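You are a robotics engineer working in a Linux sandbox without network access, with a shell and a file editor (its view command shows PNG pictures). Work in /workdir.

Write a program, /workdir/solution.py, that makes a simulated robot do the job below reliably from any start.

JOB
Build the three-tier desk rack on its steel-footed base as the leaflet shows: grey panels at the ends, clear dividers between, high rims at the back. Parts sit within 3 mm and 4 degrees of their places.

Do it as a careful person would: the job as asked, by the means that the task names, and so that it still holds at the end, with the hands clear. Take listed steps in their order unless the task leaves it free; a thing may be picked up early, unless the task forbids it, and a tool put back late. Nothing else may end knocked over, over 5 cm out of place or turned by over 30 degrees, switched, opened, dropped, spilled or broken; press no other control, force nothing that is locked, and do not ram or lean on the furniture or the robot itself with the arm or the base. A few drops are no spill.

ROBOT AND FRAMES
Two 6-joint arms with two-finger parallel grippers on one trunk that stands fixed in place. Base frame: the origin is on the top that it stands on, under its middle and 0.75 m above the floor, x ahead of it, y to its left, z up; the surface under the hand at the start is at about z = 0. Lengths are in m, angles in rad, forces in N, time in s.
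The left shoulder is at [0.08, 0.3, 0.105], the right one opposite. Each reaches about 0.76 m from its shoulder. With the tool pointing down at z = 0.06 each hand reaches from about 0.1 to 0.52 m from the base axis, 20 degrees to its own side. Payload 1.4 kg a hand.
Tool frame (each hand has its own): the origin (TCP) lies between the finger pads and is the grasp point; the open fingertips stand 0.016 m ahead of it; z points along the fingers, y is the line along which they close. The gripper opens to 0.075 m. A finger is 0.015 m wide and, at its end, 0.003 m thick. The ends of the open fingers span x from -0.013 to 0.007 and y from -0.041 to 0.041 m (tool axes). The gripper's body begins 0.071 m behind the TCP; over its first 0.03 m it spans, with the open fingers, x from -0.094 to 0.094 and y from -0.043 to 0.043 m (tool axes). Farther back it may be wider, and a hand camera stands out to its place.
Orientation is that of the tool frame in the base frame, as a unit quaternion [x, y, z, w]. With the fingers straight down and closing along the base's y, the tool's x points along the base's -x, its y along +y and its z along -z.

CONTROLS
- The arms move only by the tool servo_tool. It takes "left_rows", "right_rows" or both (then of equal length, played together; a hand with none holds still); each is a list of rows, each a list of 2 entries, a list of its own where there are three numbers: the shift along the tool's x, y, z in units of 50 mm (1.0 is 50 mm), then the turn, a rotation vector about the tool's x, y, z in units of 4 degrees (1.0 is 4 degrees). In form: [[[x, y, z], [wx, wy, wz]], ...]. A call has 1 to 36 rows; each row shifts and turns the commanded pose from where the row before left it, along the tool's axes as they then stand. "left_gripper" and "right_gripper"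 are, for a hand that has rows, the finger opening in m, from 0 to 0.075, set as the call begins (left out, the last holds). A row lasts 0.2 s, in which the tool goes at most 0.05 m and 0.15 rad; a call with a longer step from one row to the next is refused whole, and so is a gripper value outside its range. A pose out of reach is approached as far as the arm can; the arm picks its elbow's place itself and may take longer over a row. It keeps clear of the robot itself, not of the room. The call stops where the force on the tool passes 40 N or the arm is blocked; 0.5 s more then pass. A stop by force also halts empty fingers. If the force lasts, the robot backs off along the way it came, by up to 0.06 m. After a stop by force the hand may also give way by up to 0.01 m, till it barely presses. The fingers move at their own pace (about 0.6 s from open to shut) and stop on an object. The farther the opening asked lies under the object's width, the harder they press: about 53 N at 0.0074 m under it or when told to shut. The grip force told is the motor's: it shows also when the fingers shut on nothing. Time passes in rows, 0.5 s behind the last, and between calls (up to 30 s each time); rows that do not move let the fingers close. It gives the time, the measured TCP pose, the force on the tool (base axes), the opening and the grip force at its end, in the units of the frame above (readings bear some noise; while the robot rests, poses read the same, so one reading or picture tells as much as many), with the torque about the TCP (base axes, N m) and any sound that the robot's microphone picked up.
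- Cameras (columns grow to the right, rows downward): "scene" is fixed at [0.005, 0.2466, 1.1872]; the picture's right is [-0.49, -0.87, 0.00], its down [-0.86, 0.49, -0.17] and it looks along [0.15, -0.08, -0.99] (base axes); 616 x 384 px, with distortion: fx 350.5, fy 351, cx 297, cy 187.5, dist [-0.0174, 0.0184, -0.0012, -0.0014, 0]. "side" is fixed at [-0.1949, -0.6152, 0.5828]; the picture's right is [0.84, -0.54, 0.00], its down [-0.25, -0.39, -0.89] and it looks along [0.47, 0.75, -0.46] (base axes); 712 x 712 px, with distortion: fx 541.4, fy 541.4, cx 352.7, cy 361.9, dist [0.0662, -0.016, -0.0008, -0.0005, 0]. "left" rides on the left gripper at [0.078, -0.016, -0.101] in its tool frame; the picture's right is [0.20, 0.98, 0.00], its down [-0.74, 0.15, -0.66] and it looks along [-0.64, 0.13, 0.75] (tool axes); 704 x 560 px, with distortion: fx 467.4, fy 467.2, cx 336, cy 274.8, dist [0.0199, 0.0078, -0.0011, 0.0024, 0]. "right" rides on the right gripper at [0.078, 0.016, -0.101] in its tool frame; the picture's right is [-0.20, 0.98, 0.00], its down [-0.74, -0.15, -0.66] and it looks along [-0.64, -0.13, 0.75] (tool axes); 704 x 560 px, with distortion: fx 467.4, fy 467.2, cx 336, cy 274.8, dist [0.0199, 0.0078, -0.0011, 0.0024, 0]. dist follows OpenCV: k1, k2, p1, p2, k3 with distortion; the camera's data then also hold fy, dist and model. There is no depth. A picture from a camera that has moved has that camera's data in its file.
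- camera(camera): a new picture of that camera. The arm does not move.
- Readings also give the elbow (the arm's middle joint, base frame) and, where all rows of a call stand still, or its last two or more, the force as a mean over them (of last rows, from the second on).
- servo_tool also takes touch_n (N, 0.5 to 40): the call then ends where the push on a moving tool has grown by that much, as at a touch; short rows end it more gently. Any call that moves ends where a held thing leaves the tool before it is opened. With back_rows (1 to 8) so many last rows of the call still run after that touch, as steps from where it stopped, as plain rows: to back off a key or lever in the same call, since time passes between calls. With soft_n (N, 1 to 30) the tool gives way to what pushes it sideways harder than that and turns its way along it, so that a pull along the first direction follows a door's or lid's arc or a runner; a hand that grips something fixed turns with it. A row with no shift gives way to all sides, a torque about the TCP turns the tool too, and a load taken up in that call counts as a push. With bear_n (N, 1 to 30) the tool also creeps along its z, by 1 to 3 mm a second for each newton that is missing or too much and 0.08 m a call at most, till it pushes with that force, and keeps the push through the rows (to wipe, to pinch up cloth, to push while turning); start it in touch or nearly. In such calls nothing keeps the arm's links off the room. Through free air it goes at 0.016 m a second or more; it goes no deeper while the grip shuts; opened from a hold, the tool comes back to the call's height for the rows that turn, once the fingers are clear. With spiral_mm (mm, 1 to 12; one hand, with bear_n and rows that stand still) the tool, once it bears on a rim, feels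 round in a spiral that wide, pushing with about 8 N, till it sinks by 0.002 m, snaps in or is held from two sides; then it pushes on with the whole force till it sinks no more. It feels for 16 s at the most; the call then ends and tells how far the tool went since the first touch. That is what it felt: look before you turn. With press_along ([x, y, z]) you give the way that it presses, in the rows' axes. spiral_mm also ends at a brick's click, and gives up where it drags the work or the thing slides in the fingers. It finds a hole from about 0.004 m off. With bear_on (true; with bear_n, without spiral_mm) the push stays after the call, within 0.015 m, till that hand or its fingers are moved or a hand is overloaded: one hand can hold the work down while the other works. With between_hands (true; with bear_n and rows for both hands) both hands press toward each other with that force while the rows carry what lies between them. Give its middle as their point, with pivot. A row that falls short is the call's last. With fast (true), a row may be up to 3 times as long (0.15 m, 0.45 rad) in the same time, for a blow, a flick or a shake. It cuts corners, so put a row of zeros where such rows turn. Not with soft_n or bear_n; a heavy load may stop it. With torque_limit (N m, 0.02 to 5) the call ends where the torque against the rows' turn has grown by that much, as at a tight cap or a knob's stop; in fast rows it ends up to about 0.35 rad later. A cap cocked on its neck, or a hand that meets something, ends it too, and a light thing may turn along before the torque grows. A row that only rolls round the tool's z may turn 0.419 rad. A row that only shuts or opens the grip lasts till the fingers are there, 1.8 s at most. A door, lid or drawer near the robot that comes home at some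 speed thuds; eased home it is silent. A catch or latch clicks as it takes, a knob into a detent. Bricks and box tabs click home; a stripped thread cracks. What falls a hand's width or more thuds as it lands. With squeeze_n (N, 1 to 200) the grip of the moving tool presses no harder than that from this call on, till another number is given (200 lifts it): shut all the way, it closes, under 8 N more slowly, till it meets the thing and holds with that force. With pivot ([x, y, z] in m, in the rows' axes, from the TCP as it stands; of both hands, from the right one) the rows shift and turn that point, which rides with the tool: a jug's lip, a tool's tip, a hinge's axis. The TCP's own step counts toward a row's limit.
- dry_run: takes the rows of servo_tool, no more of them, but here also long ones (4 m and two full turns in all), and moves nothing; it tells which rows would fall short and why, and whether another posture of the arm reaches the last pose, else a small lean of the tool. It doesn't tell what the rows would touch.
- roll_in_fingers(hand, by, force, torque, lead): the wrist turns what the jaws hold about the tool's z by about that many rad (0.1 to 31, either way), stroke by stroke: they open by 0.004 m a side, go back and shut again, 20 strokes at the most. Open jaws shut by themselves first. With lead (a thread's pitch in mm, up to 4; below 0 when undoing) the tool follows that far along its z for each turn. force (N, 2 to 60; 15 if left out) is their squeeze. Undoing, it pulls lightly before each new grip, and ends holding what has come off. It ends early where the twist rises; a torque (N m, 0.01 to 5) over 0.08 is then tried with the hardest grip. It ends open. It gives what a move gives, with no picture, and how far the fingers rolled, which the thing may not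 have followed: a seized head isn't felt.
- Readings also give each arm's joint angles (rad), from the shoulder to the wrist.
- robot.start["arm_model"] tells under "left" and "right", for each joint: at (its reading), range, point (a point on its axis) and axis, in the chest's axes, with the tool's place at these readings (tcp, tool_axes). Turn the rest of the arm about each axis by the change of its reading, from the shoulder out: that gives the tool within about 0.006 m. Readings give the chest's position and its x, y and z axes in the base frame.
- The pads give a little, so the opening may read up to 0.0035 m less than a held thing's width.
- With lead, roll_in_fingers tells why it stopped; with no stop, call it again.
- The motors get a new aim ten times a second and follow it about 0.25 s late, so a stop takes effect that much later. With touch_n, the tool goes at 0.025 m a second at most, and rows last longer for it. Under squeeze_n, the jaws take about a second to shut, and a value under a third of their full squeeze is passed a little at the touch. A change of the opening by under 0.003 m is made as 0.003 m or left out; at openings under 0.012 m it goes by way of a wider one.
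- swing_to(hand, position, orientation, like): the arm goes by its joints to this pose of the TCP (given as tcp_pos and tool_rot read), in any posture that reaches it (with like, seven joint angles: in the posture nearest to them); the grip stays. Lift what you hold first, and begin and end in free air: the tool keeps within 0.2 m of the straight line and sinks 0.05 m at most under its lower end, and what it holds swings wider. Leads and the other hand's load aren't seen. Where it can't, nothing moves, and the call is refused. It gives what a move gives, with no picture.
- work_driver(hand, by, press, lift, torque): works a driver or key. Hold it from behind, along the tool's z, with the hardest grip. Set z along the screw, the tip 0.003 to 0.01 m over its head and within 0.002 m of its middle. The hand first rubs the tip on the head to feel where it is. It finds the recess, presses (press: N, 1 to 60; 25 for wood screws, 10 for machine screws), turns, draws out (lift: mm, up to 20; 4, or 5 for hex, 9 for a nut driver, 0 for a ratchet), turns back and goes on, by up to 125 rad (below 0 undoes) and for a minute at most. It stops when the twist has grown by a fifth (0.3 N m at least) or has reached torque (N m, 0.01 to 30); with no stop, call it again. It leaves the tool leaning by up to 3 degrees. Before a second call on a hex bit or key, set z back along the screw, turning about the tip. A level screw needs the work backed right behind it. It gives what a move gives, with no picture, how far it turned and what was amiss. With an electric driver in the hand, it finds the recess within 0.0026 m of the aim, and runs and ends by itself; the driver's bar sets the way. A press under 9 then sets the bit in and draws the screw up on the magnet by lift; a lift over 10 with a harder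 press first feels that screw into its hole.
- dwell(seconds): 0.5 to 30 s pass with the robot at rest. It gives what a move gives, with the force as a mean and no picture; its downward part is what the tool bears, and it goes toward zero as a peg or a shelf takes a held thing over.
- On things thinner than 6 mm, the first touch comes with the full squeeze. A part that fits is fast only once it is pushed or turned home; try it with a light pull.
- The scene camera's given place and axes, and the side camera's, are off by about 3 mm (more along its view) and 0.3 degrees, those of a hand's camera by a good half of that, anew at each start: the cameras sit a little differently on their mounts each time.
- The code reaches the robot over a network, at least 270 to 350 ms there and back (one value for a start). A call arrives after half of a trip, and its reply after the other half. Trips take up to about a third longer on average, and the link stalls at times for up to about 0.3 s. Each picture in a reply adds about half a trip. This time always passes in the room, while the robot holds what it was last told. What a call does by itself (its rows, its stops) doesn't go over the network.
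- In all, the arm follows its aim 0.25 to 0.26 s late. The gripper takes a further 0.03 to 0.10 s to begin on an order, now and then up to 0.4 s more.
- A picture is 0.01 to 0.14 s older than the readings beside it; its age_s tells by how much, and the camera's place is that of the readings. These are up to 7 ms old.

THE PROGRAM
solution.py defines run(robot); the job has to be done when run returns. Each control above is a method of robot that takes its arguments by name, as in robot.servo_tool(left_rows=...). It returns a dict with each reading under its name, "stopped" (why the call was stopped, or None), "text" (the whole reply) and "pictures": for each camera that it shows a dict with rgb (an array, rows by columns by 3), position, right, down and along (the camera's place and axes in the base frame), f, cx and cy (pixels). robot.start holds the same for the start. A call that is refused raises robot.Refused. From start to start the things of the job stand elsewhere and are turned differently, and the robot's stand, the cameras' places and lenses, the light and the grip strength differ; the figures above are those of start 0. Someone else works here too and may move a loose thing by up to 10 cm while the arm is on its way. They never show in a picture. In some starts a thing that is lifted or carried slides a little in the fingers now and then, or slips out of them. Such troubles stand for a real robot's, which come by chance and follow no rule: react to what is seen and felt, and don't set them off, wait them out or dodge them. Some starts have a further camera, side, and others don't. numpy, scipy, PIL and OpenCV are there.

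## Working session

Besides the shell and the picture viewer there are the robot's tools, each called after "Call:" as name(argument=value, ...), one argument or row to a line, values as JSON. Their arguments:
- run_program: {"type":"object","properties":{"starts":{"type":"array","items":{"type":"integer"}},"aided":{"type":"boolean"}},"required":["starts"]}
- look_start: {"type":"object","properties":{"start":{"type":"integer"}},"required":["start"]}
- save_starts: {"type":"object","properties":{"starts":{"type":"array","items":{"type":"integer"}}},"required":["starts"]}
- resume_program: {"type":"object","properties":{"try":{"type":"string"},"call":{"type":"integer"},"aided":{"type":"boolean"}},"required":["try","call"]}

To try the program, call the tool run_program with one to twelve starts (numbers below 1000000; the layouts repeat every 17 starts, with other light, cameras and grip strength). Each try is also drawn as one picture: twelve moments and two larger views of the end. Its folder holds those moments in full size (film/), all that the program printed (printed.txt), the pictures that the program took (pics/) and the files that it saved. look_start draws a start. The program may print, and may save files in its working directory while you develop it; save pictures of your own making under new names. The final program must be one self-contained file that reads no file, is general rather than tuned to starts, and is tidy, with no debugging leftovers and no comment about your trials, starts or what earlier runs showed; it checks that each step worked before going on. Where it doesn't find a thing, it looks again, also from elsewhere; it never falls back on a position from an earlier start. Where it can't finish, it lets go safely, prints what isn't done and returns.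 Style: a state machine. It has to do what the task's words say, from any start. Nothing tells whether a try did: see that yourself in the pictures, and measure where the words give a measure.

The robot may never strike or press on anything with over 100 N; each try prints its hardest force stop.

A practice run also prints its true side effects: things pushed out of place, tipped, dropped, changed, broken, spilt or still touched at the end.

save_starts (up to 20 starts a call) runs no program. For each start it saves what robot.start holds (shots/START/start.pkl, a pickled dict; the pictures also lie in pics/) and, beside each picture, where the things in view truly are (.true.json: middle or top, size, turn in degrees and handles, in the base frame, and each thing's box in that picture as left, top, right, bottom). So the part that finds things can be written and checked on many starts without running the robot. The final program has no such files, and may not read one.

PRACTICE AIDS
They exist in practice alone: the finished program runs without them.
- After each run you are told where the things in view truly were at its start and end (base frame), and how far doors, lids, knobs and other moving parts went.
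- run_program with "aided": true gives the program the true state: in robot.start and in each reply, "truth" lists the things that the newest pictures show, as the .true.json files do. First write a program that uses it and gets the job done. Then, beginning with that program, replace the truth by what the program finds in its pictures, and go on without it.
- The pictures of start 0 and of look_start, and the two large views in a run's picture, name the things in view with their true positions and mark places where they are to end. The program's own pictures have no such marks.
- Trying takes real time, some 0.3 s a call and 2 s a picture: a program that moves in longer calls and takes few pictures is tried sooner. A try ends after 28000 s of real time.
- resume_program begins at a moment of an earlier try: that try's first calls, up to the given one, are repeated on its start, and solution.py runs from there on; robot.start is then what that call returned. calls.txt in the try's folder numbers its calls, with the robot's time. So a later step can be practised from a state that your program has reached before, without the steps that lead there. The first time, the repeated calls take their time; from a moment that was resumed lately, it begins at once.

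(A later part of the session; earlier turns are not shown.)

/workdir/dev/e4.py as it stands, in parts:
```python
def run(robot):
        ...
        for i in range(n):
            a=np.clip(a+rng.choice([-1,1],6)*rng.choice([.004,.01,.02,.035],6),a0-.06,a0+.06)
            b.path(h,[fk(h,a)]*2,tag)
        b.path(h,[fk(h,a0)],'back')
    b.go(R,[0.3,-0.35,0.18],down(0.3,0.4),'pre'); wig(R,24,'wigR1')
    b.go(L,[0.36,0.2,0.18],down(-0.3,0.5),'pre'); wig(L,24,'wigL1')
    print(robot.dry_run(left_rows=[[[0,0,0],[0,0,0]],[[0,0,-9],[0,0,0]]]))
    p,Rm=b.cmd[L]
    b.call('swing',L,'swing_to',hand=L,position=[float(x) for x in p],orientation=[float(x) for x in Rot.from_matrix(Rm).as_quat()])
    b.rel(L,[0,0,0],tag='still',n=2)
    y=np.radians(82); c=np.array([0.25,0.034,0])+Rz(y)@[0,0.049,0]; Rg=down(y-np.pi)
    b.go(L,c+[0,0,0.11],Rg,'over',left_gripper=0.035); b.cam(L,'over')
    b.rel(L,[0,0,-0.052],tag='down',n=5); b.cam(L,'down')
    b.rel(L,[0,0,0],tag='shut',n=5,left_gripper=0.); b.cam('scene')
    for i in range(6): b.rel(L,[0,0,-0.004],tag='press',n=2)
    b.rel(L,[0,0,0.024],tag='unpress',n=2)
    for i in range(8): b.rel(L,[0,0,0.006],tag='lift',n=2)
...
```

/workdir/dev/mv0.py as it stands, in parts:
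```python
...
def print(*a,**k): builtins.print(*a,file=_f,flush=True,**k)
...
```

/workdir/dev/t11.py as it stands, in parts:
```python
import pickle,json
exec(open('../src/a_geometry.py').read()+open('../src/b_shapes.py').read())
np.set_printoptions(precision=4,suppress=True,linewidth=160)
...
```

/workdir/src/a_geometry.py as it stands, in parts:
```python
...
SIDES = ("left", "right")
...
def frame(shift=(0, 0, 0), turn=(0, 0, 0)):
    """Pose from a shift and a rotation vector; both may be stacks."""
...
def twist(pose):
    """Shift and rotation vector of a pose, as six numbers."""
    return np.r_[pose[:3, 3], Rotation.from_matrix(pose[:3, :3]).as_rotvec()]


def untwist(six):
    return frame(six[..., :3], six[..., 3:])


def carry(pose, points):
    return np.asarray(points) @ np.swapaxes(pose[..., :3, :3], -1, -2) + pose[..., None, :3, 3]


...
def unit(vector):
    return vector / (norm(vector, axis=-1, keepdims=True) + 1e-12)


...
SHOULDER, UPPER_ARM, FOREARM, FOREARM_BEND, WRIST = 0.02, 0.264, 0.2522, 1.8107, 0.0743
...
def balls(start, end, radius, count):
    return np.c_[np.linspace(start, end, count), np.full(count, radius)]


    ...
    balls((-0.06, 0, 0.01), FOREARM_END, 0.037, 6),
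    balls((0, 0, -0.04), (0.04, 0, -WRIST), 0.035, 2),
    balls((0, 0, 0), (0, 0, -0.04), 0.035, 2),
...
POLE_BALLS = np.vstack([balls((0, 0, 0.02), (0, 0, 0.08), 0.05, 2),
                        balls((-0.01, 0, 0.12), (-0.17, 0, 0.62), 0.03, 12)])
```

View /workdir/view/a.png

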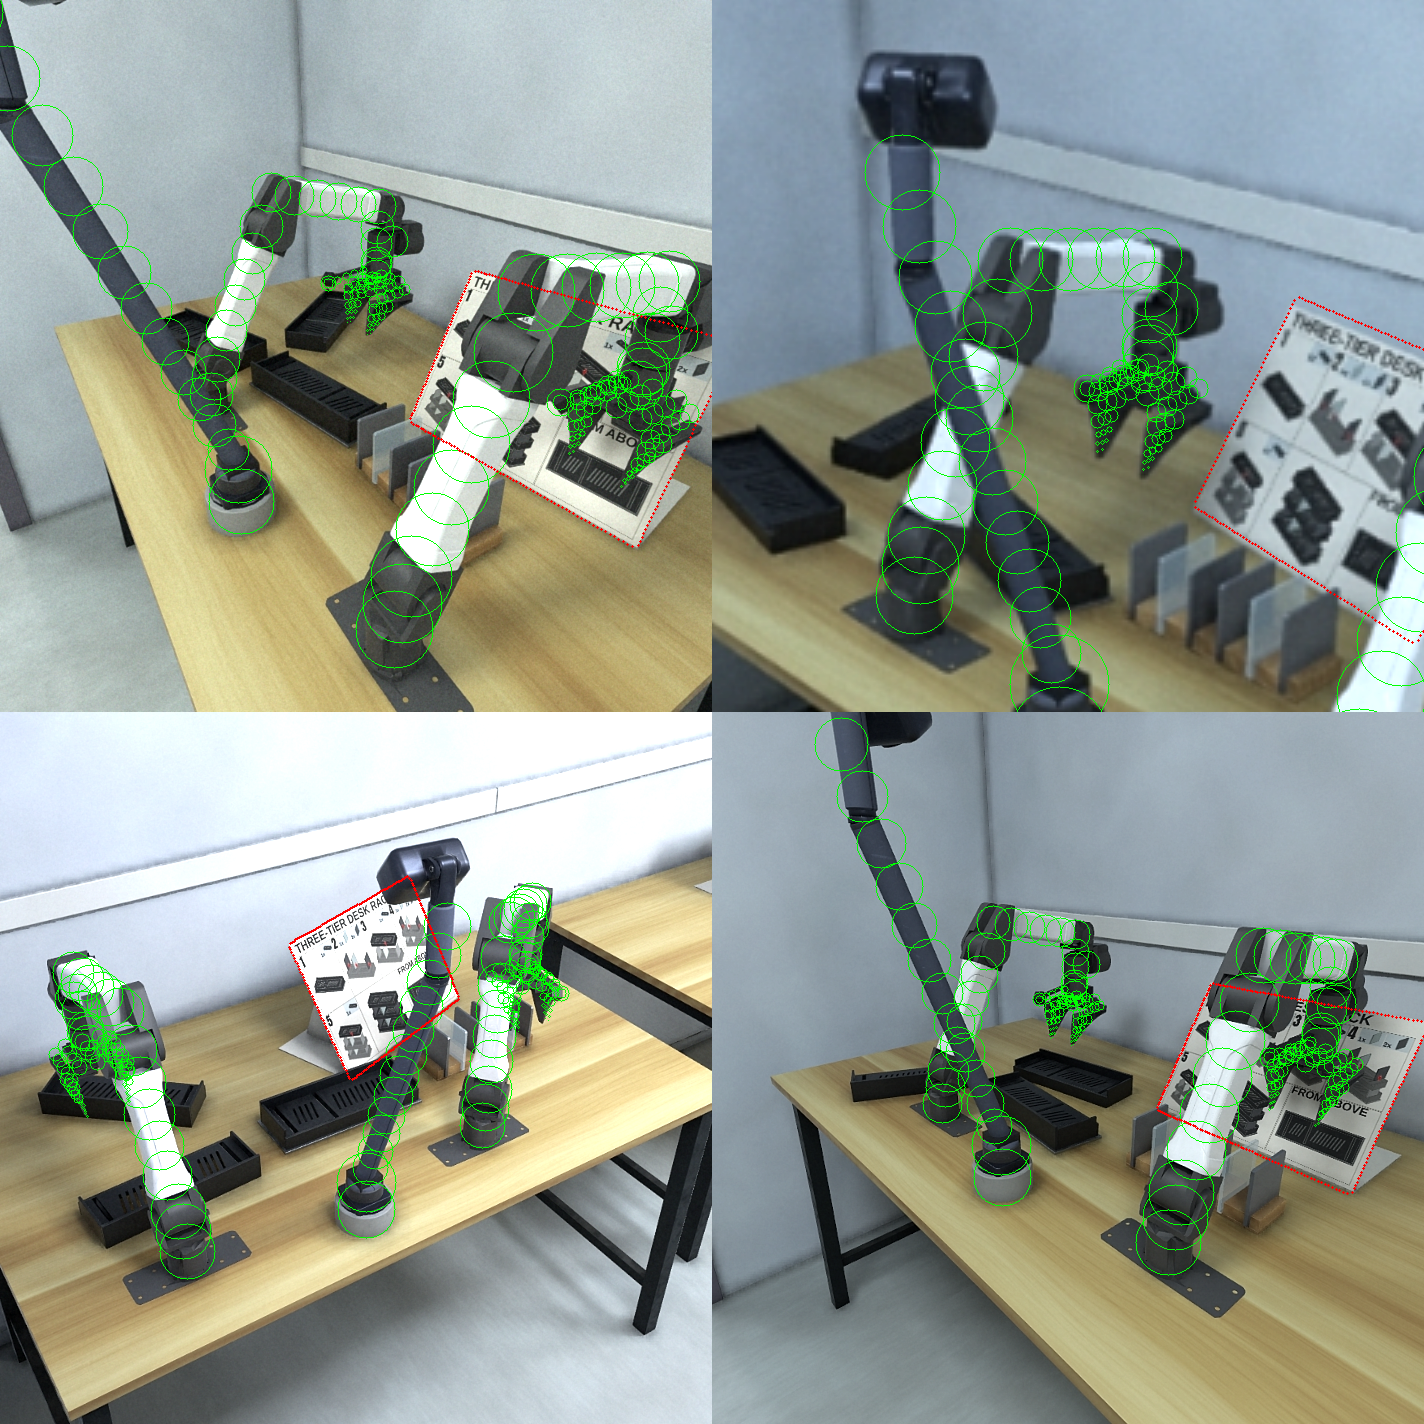

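```bash
cd /workdir/src; python - <<'E'
s=open('a_geometry.py').read()
s=s.replace("balls((0, 0, -0.04), (0.04, 0, -WRIST), 0.035, 2),","balls((0.02, 0, -0.04), (0.052, 0, -WRIST), 0.038, 2),")
s=s.replace("balls((-0.01, 0, 0.12), (-0.17, 0, 0.62), 0.03, 12)])","balls((-0.02, 0, 0.12), (-0.16, 0, 0.5), 0.028, 12)])")
open('a_geometry.py','w').write(s)
E
cat > c_vision.py <<'E'


# ---------------------------------------------------------------- fitting shapes to pictures

EDGE_CONTRAST = 0.035


def camera_pose(data):
    u, _, v = np.linalg.svd(np.transpose([data["right"], data["down"], data["along"]]))
    pose = frame(data["position"])
    pose[:3, :3] = u @ v
    return pose


def blocked(eye, points, boxes, near=0.0, far=0.999, shrink=2e-4):
    """Whether the line from the eye (0) through each point (1) meets a box from near to far."""
    ray = (points - eye)[:, None]
    ray = np.where(abs(ray) < 1e-9, 1e-9, ray)
    a, b = (boxes[:, 0] + shrink - eye) / ray, (boxes[:, 1] - shrink - eye) / ray
    enter, leave = np.minimum(a, b).max(2), np.maximum(a, b).min(2)
    return ((enter < leave) & (enter < far) & (leave > near)).any(1)


class Picture:
    """One picture with its lens; `robot_depth` tells where the robot is in the way."""

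    def __init__(self, name, data):
        self.name, self.rgb = name, np.ascontiguousarray(data["rgb"])
        self.focus = np.array([data["f"], data.get("fy", data["f"])], float)
        self.centre = np.array([data["cx"], data["cy"]], float)
        self.distortion = np.array(data.get("dist", np.zeros(5)), float)
        self.given_pose = camera_pose(data)
        smooth = cv2.GaussianBlur(self.rgb.astype(np.float32), (0, 0), 0.7)
        self.log = cv2.GaussianBlur(np.log(smooth + 15), (0, 0), 0.5)
        self.robot_depth = np.zeros(self.rgb.shape[:2], np.float32)
        self.robot_depth[3:-3, 3:-3] = 99
        self.maps = None

    def project(self, points):
        x, y = np.moveaxis(points[..., :2] / np.maximum(points[..., 2:], 1e-4), -1, 0)
        k1, k2, p1, p2, k3 = self.distortion
        r = np.minimum(x * x + y * y, 2)
        k = 1 + r * (k1 + r * (k2 + r * k3))
        bent = np.stack([x * k + 2 * p1 * x * y + p2 * (r + 2 * x * x),
                         y * k + p1 * (r + 2 * y * y) + 2 * p2 * x * y], -1)
        return np.clip(bent * self.focus + self.centre, -2e4, 2e4)

    def ray(self, pixel):
        return unit(np.r_[(pixel - self.centre) / self.focus, 1])

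    def lookup(self, image, pixels):
        height, width = image.shape[:2]
        return image[np.clip(pixels[..., 1].round(), 0, height - 1).astype(int),
                     np.clip(pixels[..., 0].round(), 0, width - 1).astype(int)]

    def shows(self, points):
        return (points[..., 2] > 0.02) & (
            points[..., 2] < self.lookup(self.robot_depth, self.project(points)))

    def cover(self, hulls, spheres):
        """Marks the robot, given as convex pieces and balls in the camera's frame."""
        pieces = [(hull[:, 2].min(), self.project(hull), 0) for hull in hulls]
        for ball in spheres[spheres[:, 2] > 0.03]:
            radius = self.focus[0] * ball[3] * norm(ball[:3]) / ball[2] ** 2
            pieces.append((ball[2] - ball[3], self.project(ball[None, :3]), min(radius, 900)))
        depth = np.full_like(self.robot_depth, 99)
        for near, pixels, radius in sorted(pieces, key=lambda piece: -piece[0]):
            if radius:
                cv2.circle(depth, [int(c) for c in pixels[0]], int(radius), float(near), -1)
            else:
                cv2.fillConvexPoly(depth, cv2.convexHull(np.int32(pixels)), float(near))
        grow = 17 if self.name in SIDES else 7
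        depth = cv2.erode(depth, cv2.getStructuringElement(cv2.MORPH_ELLIPSE, (grow, grow)))
        self.robot_depth = np.minimum(self.robot_depth, depth)

    def edge_maps(self):
        """Half-size maps of edge strength: 16 directions, then 8 of either sign."""
        if self.maps is None:
            grey = cv2.GaussianBlur(self.log.mean(2), (0, 0), 1)
            gx, gy = cv2.Sobel(grey, -1, 1, 0) / 8, cv2.Sobel(grey, -1, 0, 1) / 8
            size = np.hypot(gx, gy) + 1e-9
            strength = size ** 2 / (size ** 2 + EDGE_CONTRAST ** 2)
            maps = []
            for angle in np.arange(16) * np.pi / 8:
                match = np.maximum((gx * np.cos(angle) + gy * np.sin(angle)) / size, 0) ** 8
                spread = cv2.dilate(np.float32(strength * match), np.ones((3, 3)))
                maps.append(cv2.GaussianBlur(spread, (0, 0), 1.5))
            maps = np.array(maps)
            maps = np.r_[maps, 0.8 * np.maximum(maps[:8], maps[8:])]
            maps = np.where(self.robot_depth < 0.12, np.float32(0.2), maps)[:, ::2, ::2]
            self.maps = np.pad(maps, ((0, 0), (70, 70), (70, 70)), constant_values=0.2)
        return self.maps


class Outline:
    """The edge points of some shapes that a picture should show, for one pose of them.

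    `parts` and `screens` are lists of (shape, pose): the first in the frame that `pose`
    takes to the camera's, the second, which only hide things, in the camera's own.
    """

    def __init__(self, picture, parts, pose, screens):
        self.picture, self.pose = picture, pose
        placed = [(shape, pose @ place) for shape, place in parts]
        columns = []
        for shape, at in placed:
            eye, seen = inv(at)[:3, 3], carry(at, shape.points)
            a = ((eye - shape.points) * shape.face_a).sum(1) > 0
            b = ((eye - shape.points) * shape.face_b).sum(1) > 0
            i = np.flatnonzero((a | b) & picture.shows(seen))
            for other, there in placed + screens:
                back = inv(there)
                i = i[~blocked(back[:3, 3], carry(back, seen[i]), other.boxes,
                               shrink=2e-4 if there is at else -5e-4)]
            dark = shape.dark[i].copy()
            rim = shape.black[i] & (a ^ b)[i] & ~blocked(eye, shape.points[i], shape.boxes, 1.001, 9)
            dark[rim] = -(shape.face_a + shape.face_b)[i][rim]
            columns.append(np.c_[seen[i], shape.steps[i] @ at[:3, :3].T, dark @ at[:3, :3].T])
        self.points, steps, dark = np.split(np.vstack(columns), 3, axis=1)
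        self.pixels = picture.project(self.points)
        along = (picture.project(self.points + 0.1 * steps) - self.pixels) * 10
        self.weight = np.minimum(norm(along, axis=1) / 4, 1.5)
        self.along = unit(along)
        self.normal = self.along[:, ::-1] * [-1, 1]
        toward_dark = picture.project(self.points + 1e-4 * dark) - self.pixels
        self.polarity = -np.sign((toward_dark * self.normal).sum(1))

    def search(self, spread):
        """For each point: offset to the likeliest edge, its certainty, and the match in place."""
        reach = int(2.5 * spread + 2)
        steps = np.arange(-reach, reach + 1.0)
        grid = (self.pixels[:, None, None] + self.normal[:, None, None] * steps[:, None, None]
                + self.along[:, None, None] * np.array([[-2], [0], [2]]))
        grid = np.float32(grid).reshape(len(grid), -1, 2)
        profile = cv2.remap(self.picture.log, grid, None, cv2.INTER_LINEAR,
                            borderMode=cv2.BORDER_REPLICATE).reshape(len(grid), -1, 3, 3).mean(2)
        slope = (profile[:, 2:] - profile[:, :-2]) / 2
        size = np.sqrt((slope ** 2).mean(2))
        a, b, c = size[:, :-2], size[:, 1:-1], size[:, 2:]
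        offset = steps[2:-2] + np.clip((a - c) / 2 / np.minimum(a - 2 * b + c, -1e-9), -0.5, 0.5)
        strength = np.where((b >= a) & (b > c), b * b / (b * b + EDGE_CONTRAST ** 2), 0)
        strength *= np.where(slope.sum(2)[:, 1:-1] * self.polarity[:, None] < 0, 0.15, 1)
        odds = strength ** 2 * np.exp(-0.5 * (offset / spread) ** 2)
        best = np.arange(len(odds)), odds.argmax(1)
        match = (strength * np.exp(-0.5 * (offset / 1.2) ** 2)).max(1)
        return offset[best], odds[best] / (odds.sum(1) + 0.1), match

    def jacobian(self):
        """Pixels along each normal for a small twist of the shapes."""
        scaled, depth = self.normal * self.picture.focus, self.points[:, 2:]
        rate = np.c_[scaled, -(scaled * self.points[:, :2]).sum(1, keepdims=True) / depth] / depth
        rate = rate @ self.pose[:3, :3]
        return np.c_[rate, np.cross(carry(inv(self.pose), self.points), rate)]

    def best_shift(self, reach):
        """Score and turn of the camera for the best shift of the whole outline."""
        direction = np.round(np.arctan2(*self.normal.T[::-1]) / (np.pi / 8)).astype(int)
        layer = np.where(self.polarity == 0, 16 + direction % 8,
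                         (direction + 8 * (self.polarity < 0)) % 16)
        maps, r = self.picture.edge_maps(), int(reach) // 2
        total = np.zeros((2 * r + 1, 2 * r + 1), np.float32)
        cells = np.round(self.pixels / 2).astype(int) + 70
        for (u, v), k, weight in zip(cells[::2], layer[::2], self.weight[::2]):
            total += np.float32(weight) * maps[k, v - r:v + r + 1, u - r:u + r + 1]
        v, u = np.unravel_index(total.argmax(), total.shape)
        middle = self.pixels.mean(0)
        shifted = middle + 2 * np.array([u - r, v - r])
        turn = np.cross(self.picture.ray(middle), self.picture.ray(shifted))
        return total.max() / (self.weight[::2].sum() + 20), frame(turn=turn)


class Fit:
    """The best pose of some shapes in a picture, given a guess and its covariance."""

    def __init__(self, picture, parts, guess, covariance, screens, rng):
        self.pose, self.score, self.support, self.information = guess, 0.0, 0.0, np.zeros((6, 6))
        self.guess, self.prior = guess, inv(covariance)
        self.outline = lambda pose: Outline(picture, parts, pose, screens)
        first = self.outline(guess)
        self.expected = first.weight.sum()
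        if self.expected < 8:
            return
        jacobian = first.jacobian()
        doubt = np.sqrt(np.percentile(((jacobian @ covariance) * jacobian).sum(1), 75))
        starts = [guess]
        if doubt > 2:
            tries = rng.multivariate_normal(np.zeros(6), covariance, int(min(4 + 2 * doubt, 36)))
            starts += self.rough(first, tries, np.clip(3.5 * doubt, 10, 130))
        for start in starts:
            self.refine(start, (4, 3, 2, 1.5, 1, 1) if doubt > 1.5 else (2, 1.5, 1, 1))

    def rough(self, first, tries, reach):
        middle, found = first.points.mean(0), []
        for change in np.vstack([np.zeros(6), tries]):
            pose = self.guess @ untwist(change)
            moved = carry(pose @ inv(self.guess), [middle])[0]
            pose = frame(turn=np.cross(unit(moved), unit(middle))) @ pose
            outline = self.outline(pose)
            if outline.weight.sum() >= 8:
                score, turn = outline.best_shift(reach)
                found.append((score, turn @ pose))
        return [pose for _, pose in sorted(found, key=lambda item: -item[0])[:5]]

    def refine(self, pose, spreads):
        for spread in spreads:
            outline = self.outline(pose)
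            if outline.weight.sum() < 8:
                return
            offset, certainty, match = outline.search(spread)
            jacobian = outline.jacobian()
            weighted = jacobian.T * certainty * outline.weight / (1 + spread) ** 2
            information = weighted @ jacobian
            pull = weighted @ offset - self.prior @ twist(inv(self.guess) @ pose)
            pose = pose @ untwist(np.linalg.solve(information + self.prior, pull))
        change = twist(inv(self.guess) @ pose)
        support = match @ outline.weight
        score = support / (outline.weight.sum() + 5) - 0.004 * change @ self.prior @ change
        if score > self.score:
            self.pose, self.score, self.support, self.information = pose, score, support, information
E
cd ../dev; python - <<'E'
import pickle
exec(open('../src/a_geometry.py').read()+open('../src/b_shapes.py').read()+open('../src/c_vision.py').read())
np.set_printoptions(precision=4,suppress=True,linewidth=160)
def tool(r,h): return frame(r[h+'_tcp_pos'],Rotation.from_quat(r[h+'_tool_rot']).as_rotvec())
O=[]
for s in range(17):
    r=pickle.load(open(f'../shots/{s}/start.pkl','rb'))
    O.append(np.r_[[twist(inv(tool(r,h))@camera_pose(r['pictures'][h])) for h in SIDES]].ravel())
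print(np.mean(O,0),'\n',np.std(O,0)); print({k:v for k,v in r['pictures']['left'].items() if k!='rgb'})
for run in ('004_start9','005_start14'):
    L=pickle.load(open(f'../runs/{run}/log.pkl','rb'));O=[]
    for t,r in L:
        if 'left_tcp_pos' in r: last=r
        elif 'left' in r['pictures']: O.append(twist(inv(tool(last,'left'))@camera_pose(r['pictures']['left'])))
    print(np.median(O,0),np.std(O,0),len(O))
E
```

```text
[ 0.0776 -0.0161 -0.1014 -0.599  -0.4888  1.3043  0.0778  0.016  -0.1009 -0.5157 -0.6325  1.6897] 
 [0.0005 0.0005 0.0002 0.0014 0.0009 0.001  0.0007 0.0004 0.0002 0.0017 0.001  0.0012]
{'position': array([0.3209, 0.278 , 0.2089]), 'right': array([-0.2067,  0.9784, -0.0099]), 'down': array([0.7469, 0.1642, 0.6443]), 'along': array([ 0.632 ,  0.1259, -0.7646]), 'f': 467.4, 'cx': 336.0, 'cy': 274.8, 'fy': 467.2, 'dist': array([ 0.0199,  0.0078, -0.0011,  0.0024,  0.    ]), 'model': 'radial', 'age_s': 0.024}
[ 0.0773 -0.017  -0.1012 -0.601  -0.4836  1.2993] [0.001  0.0019 0.0014 0.0095 0.0107 0.012 ] 20
[ 0.0775 -0.0153 -0.1016 -0.6004 -0.4894  1.3042] [0.0008 0.001  0.0006 0.0058 0.0029 0.0065] 10
```

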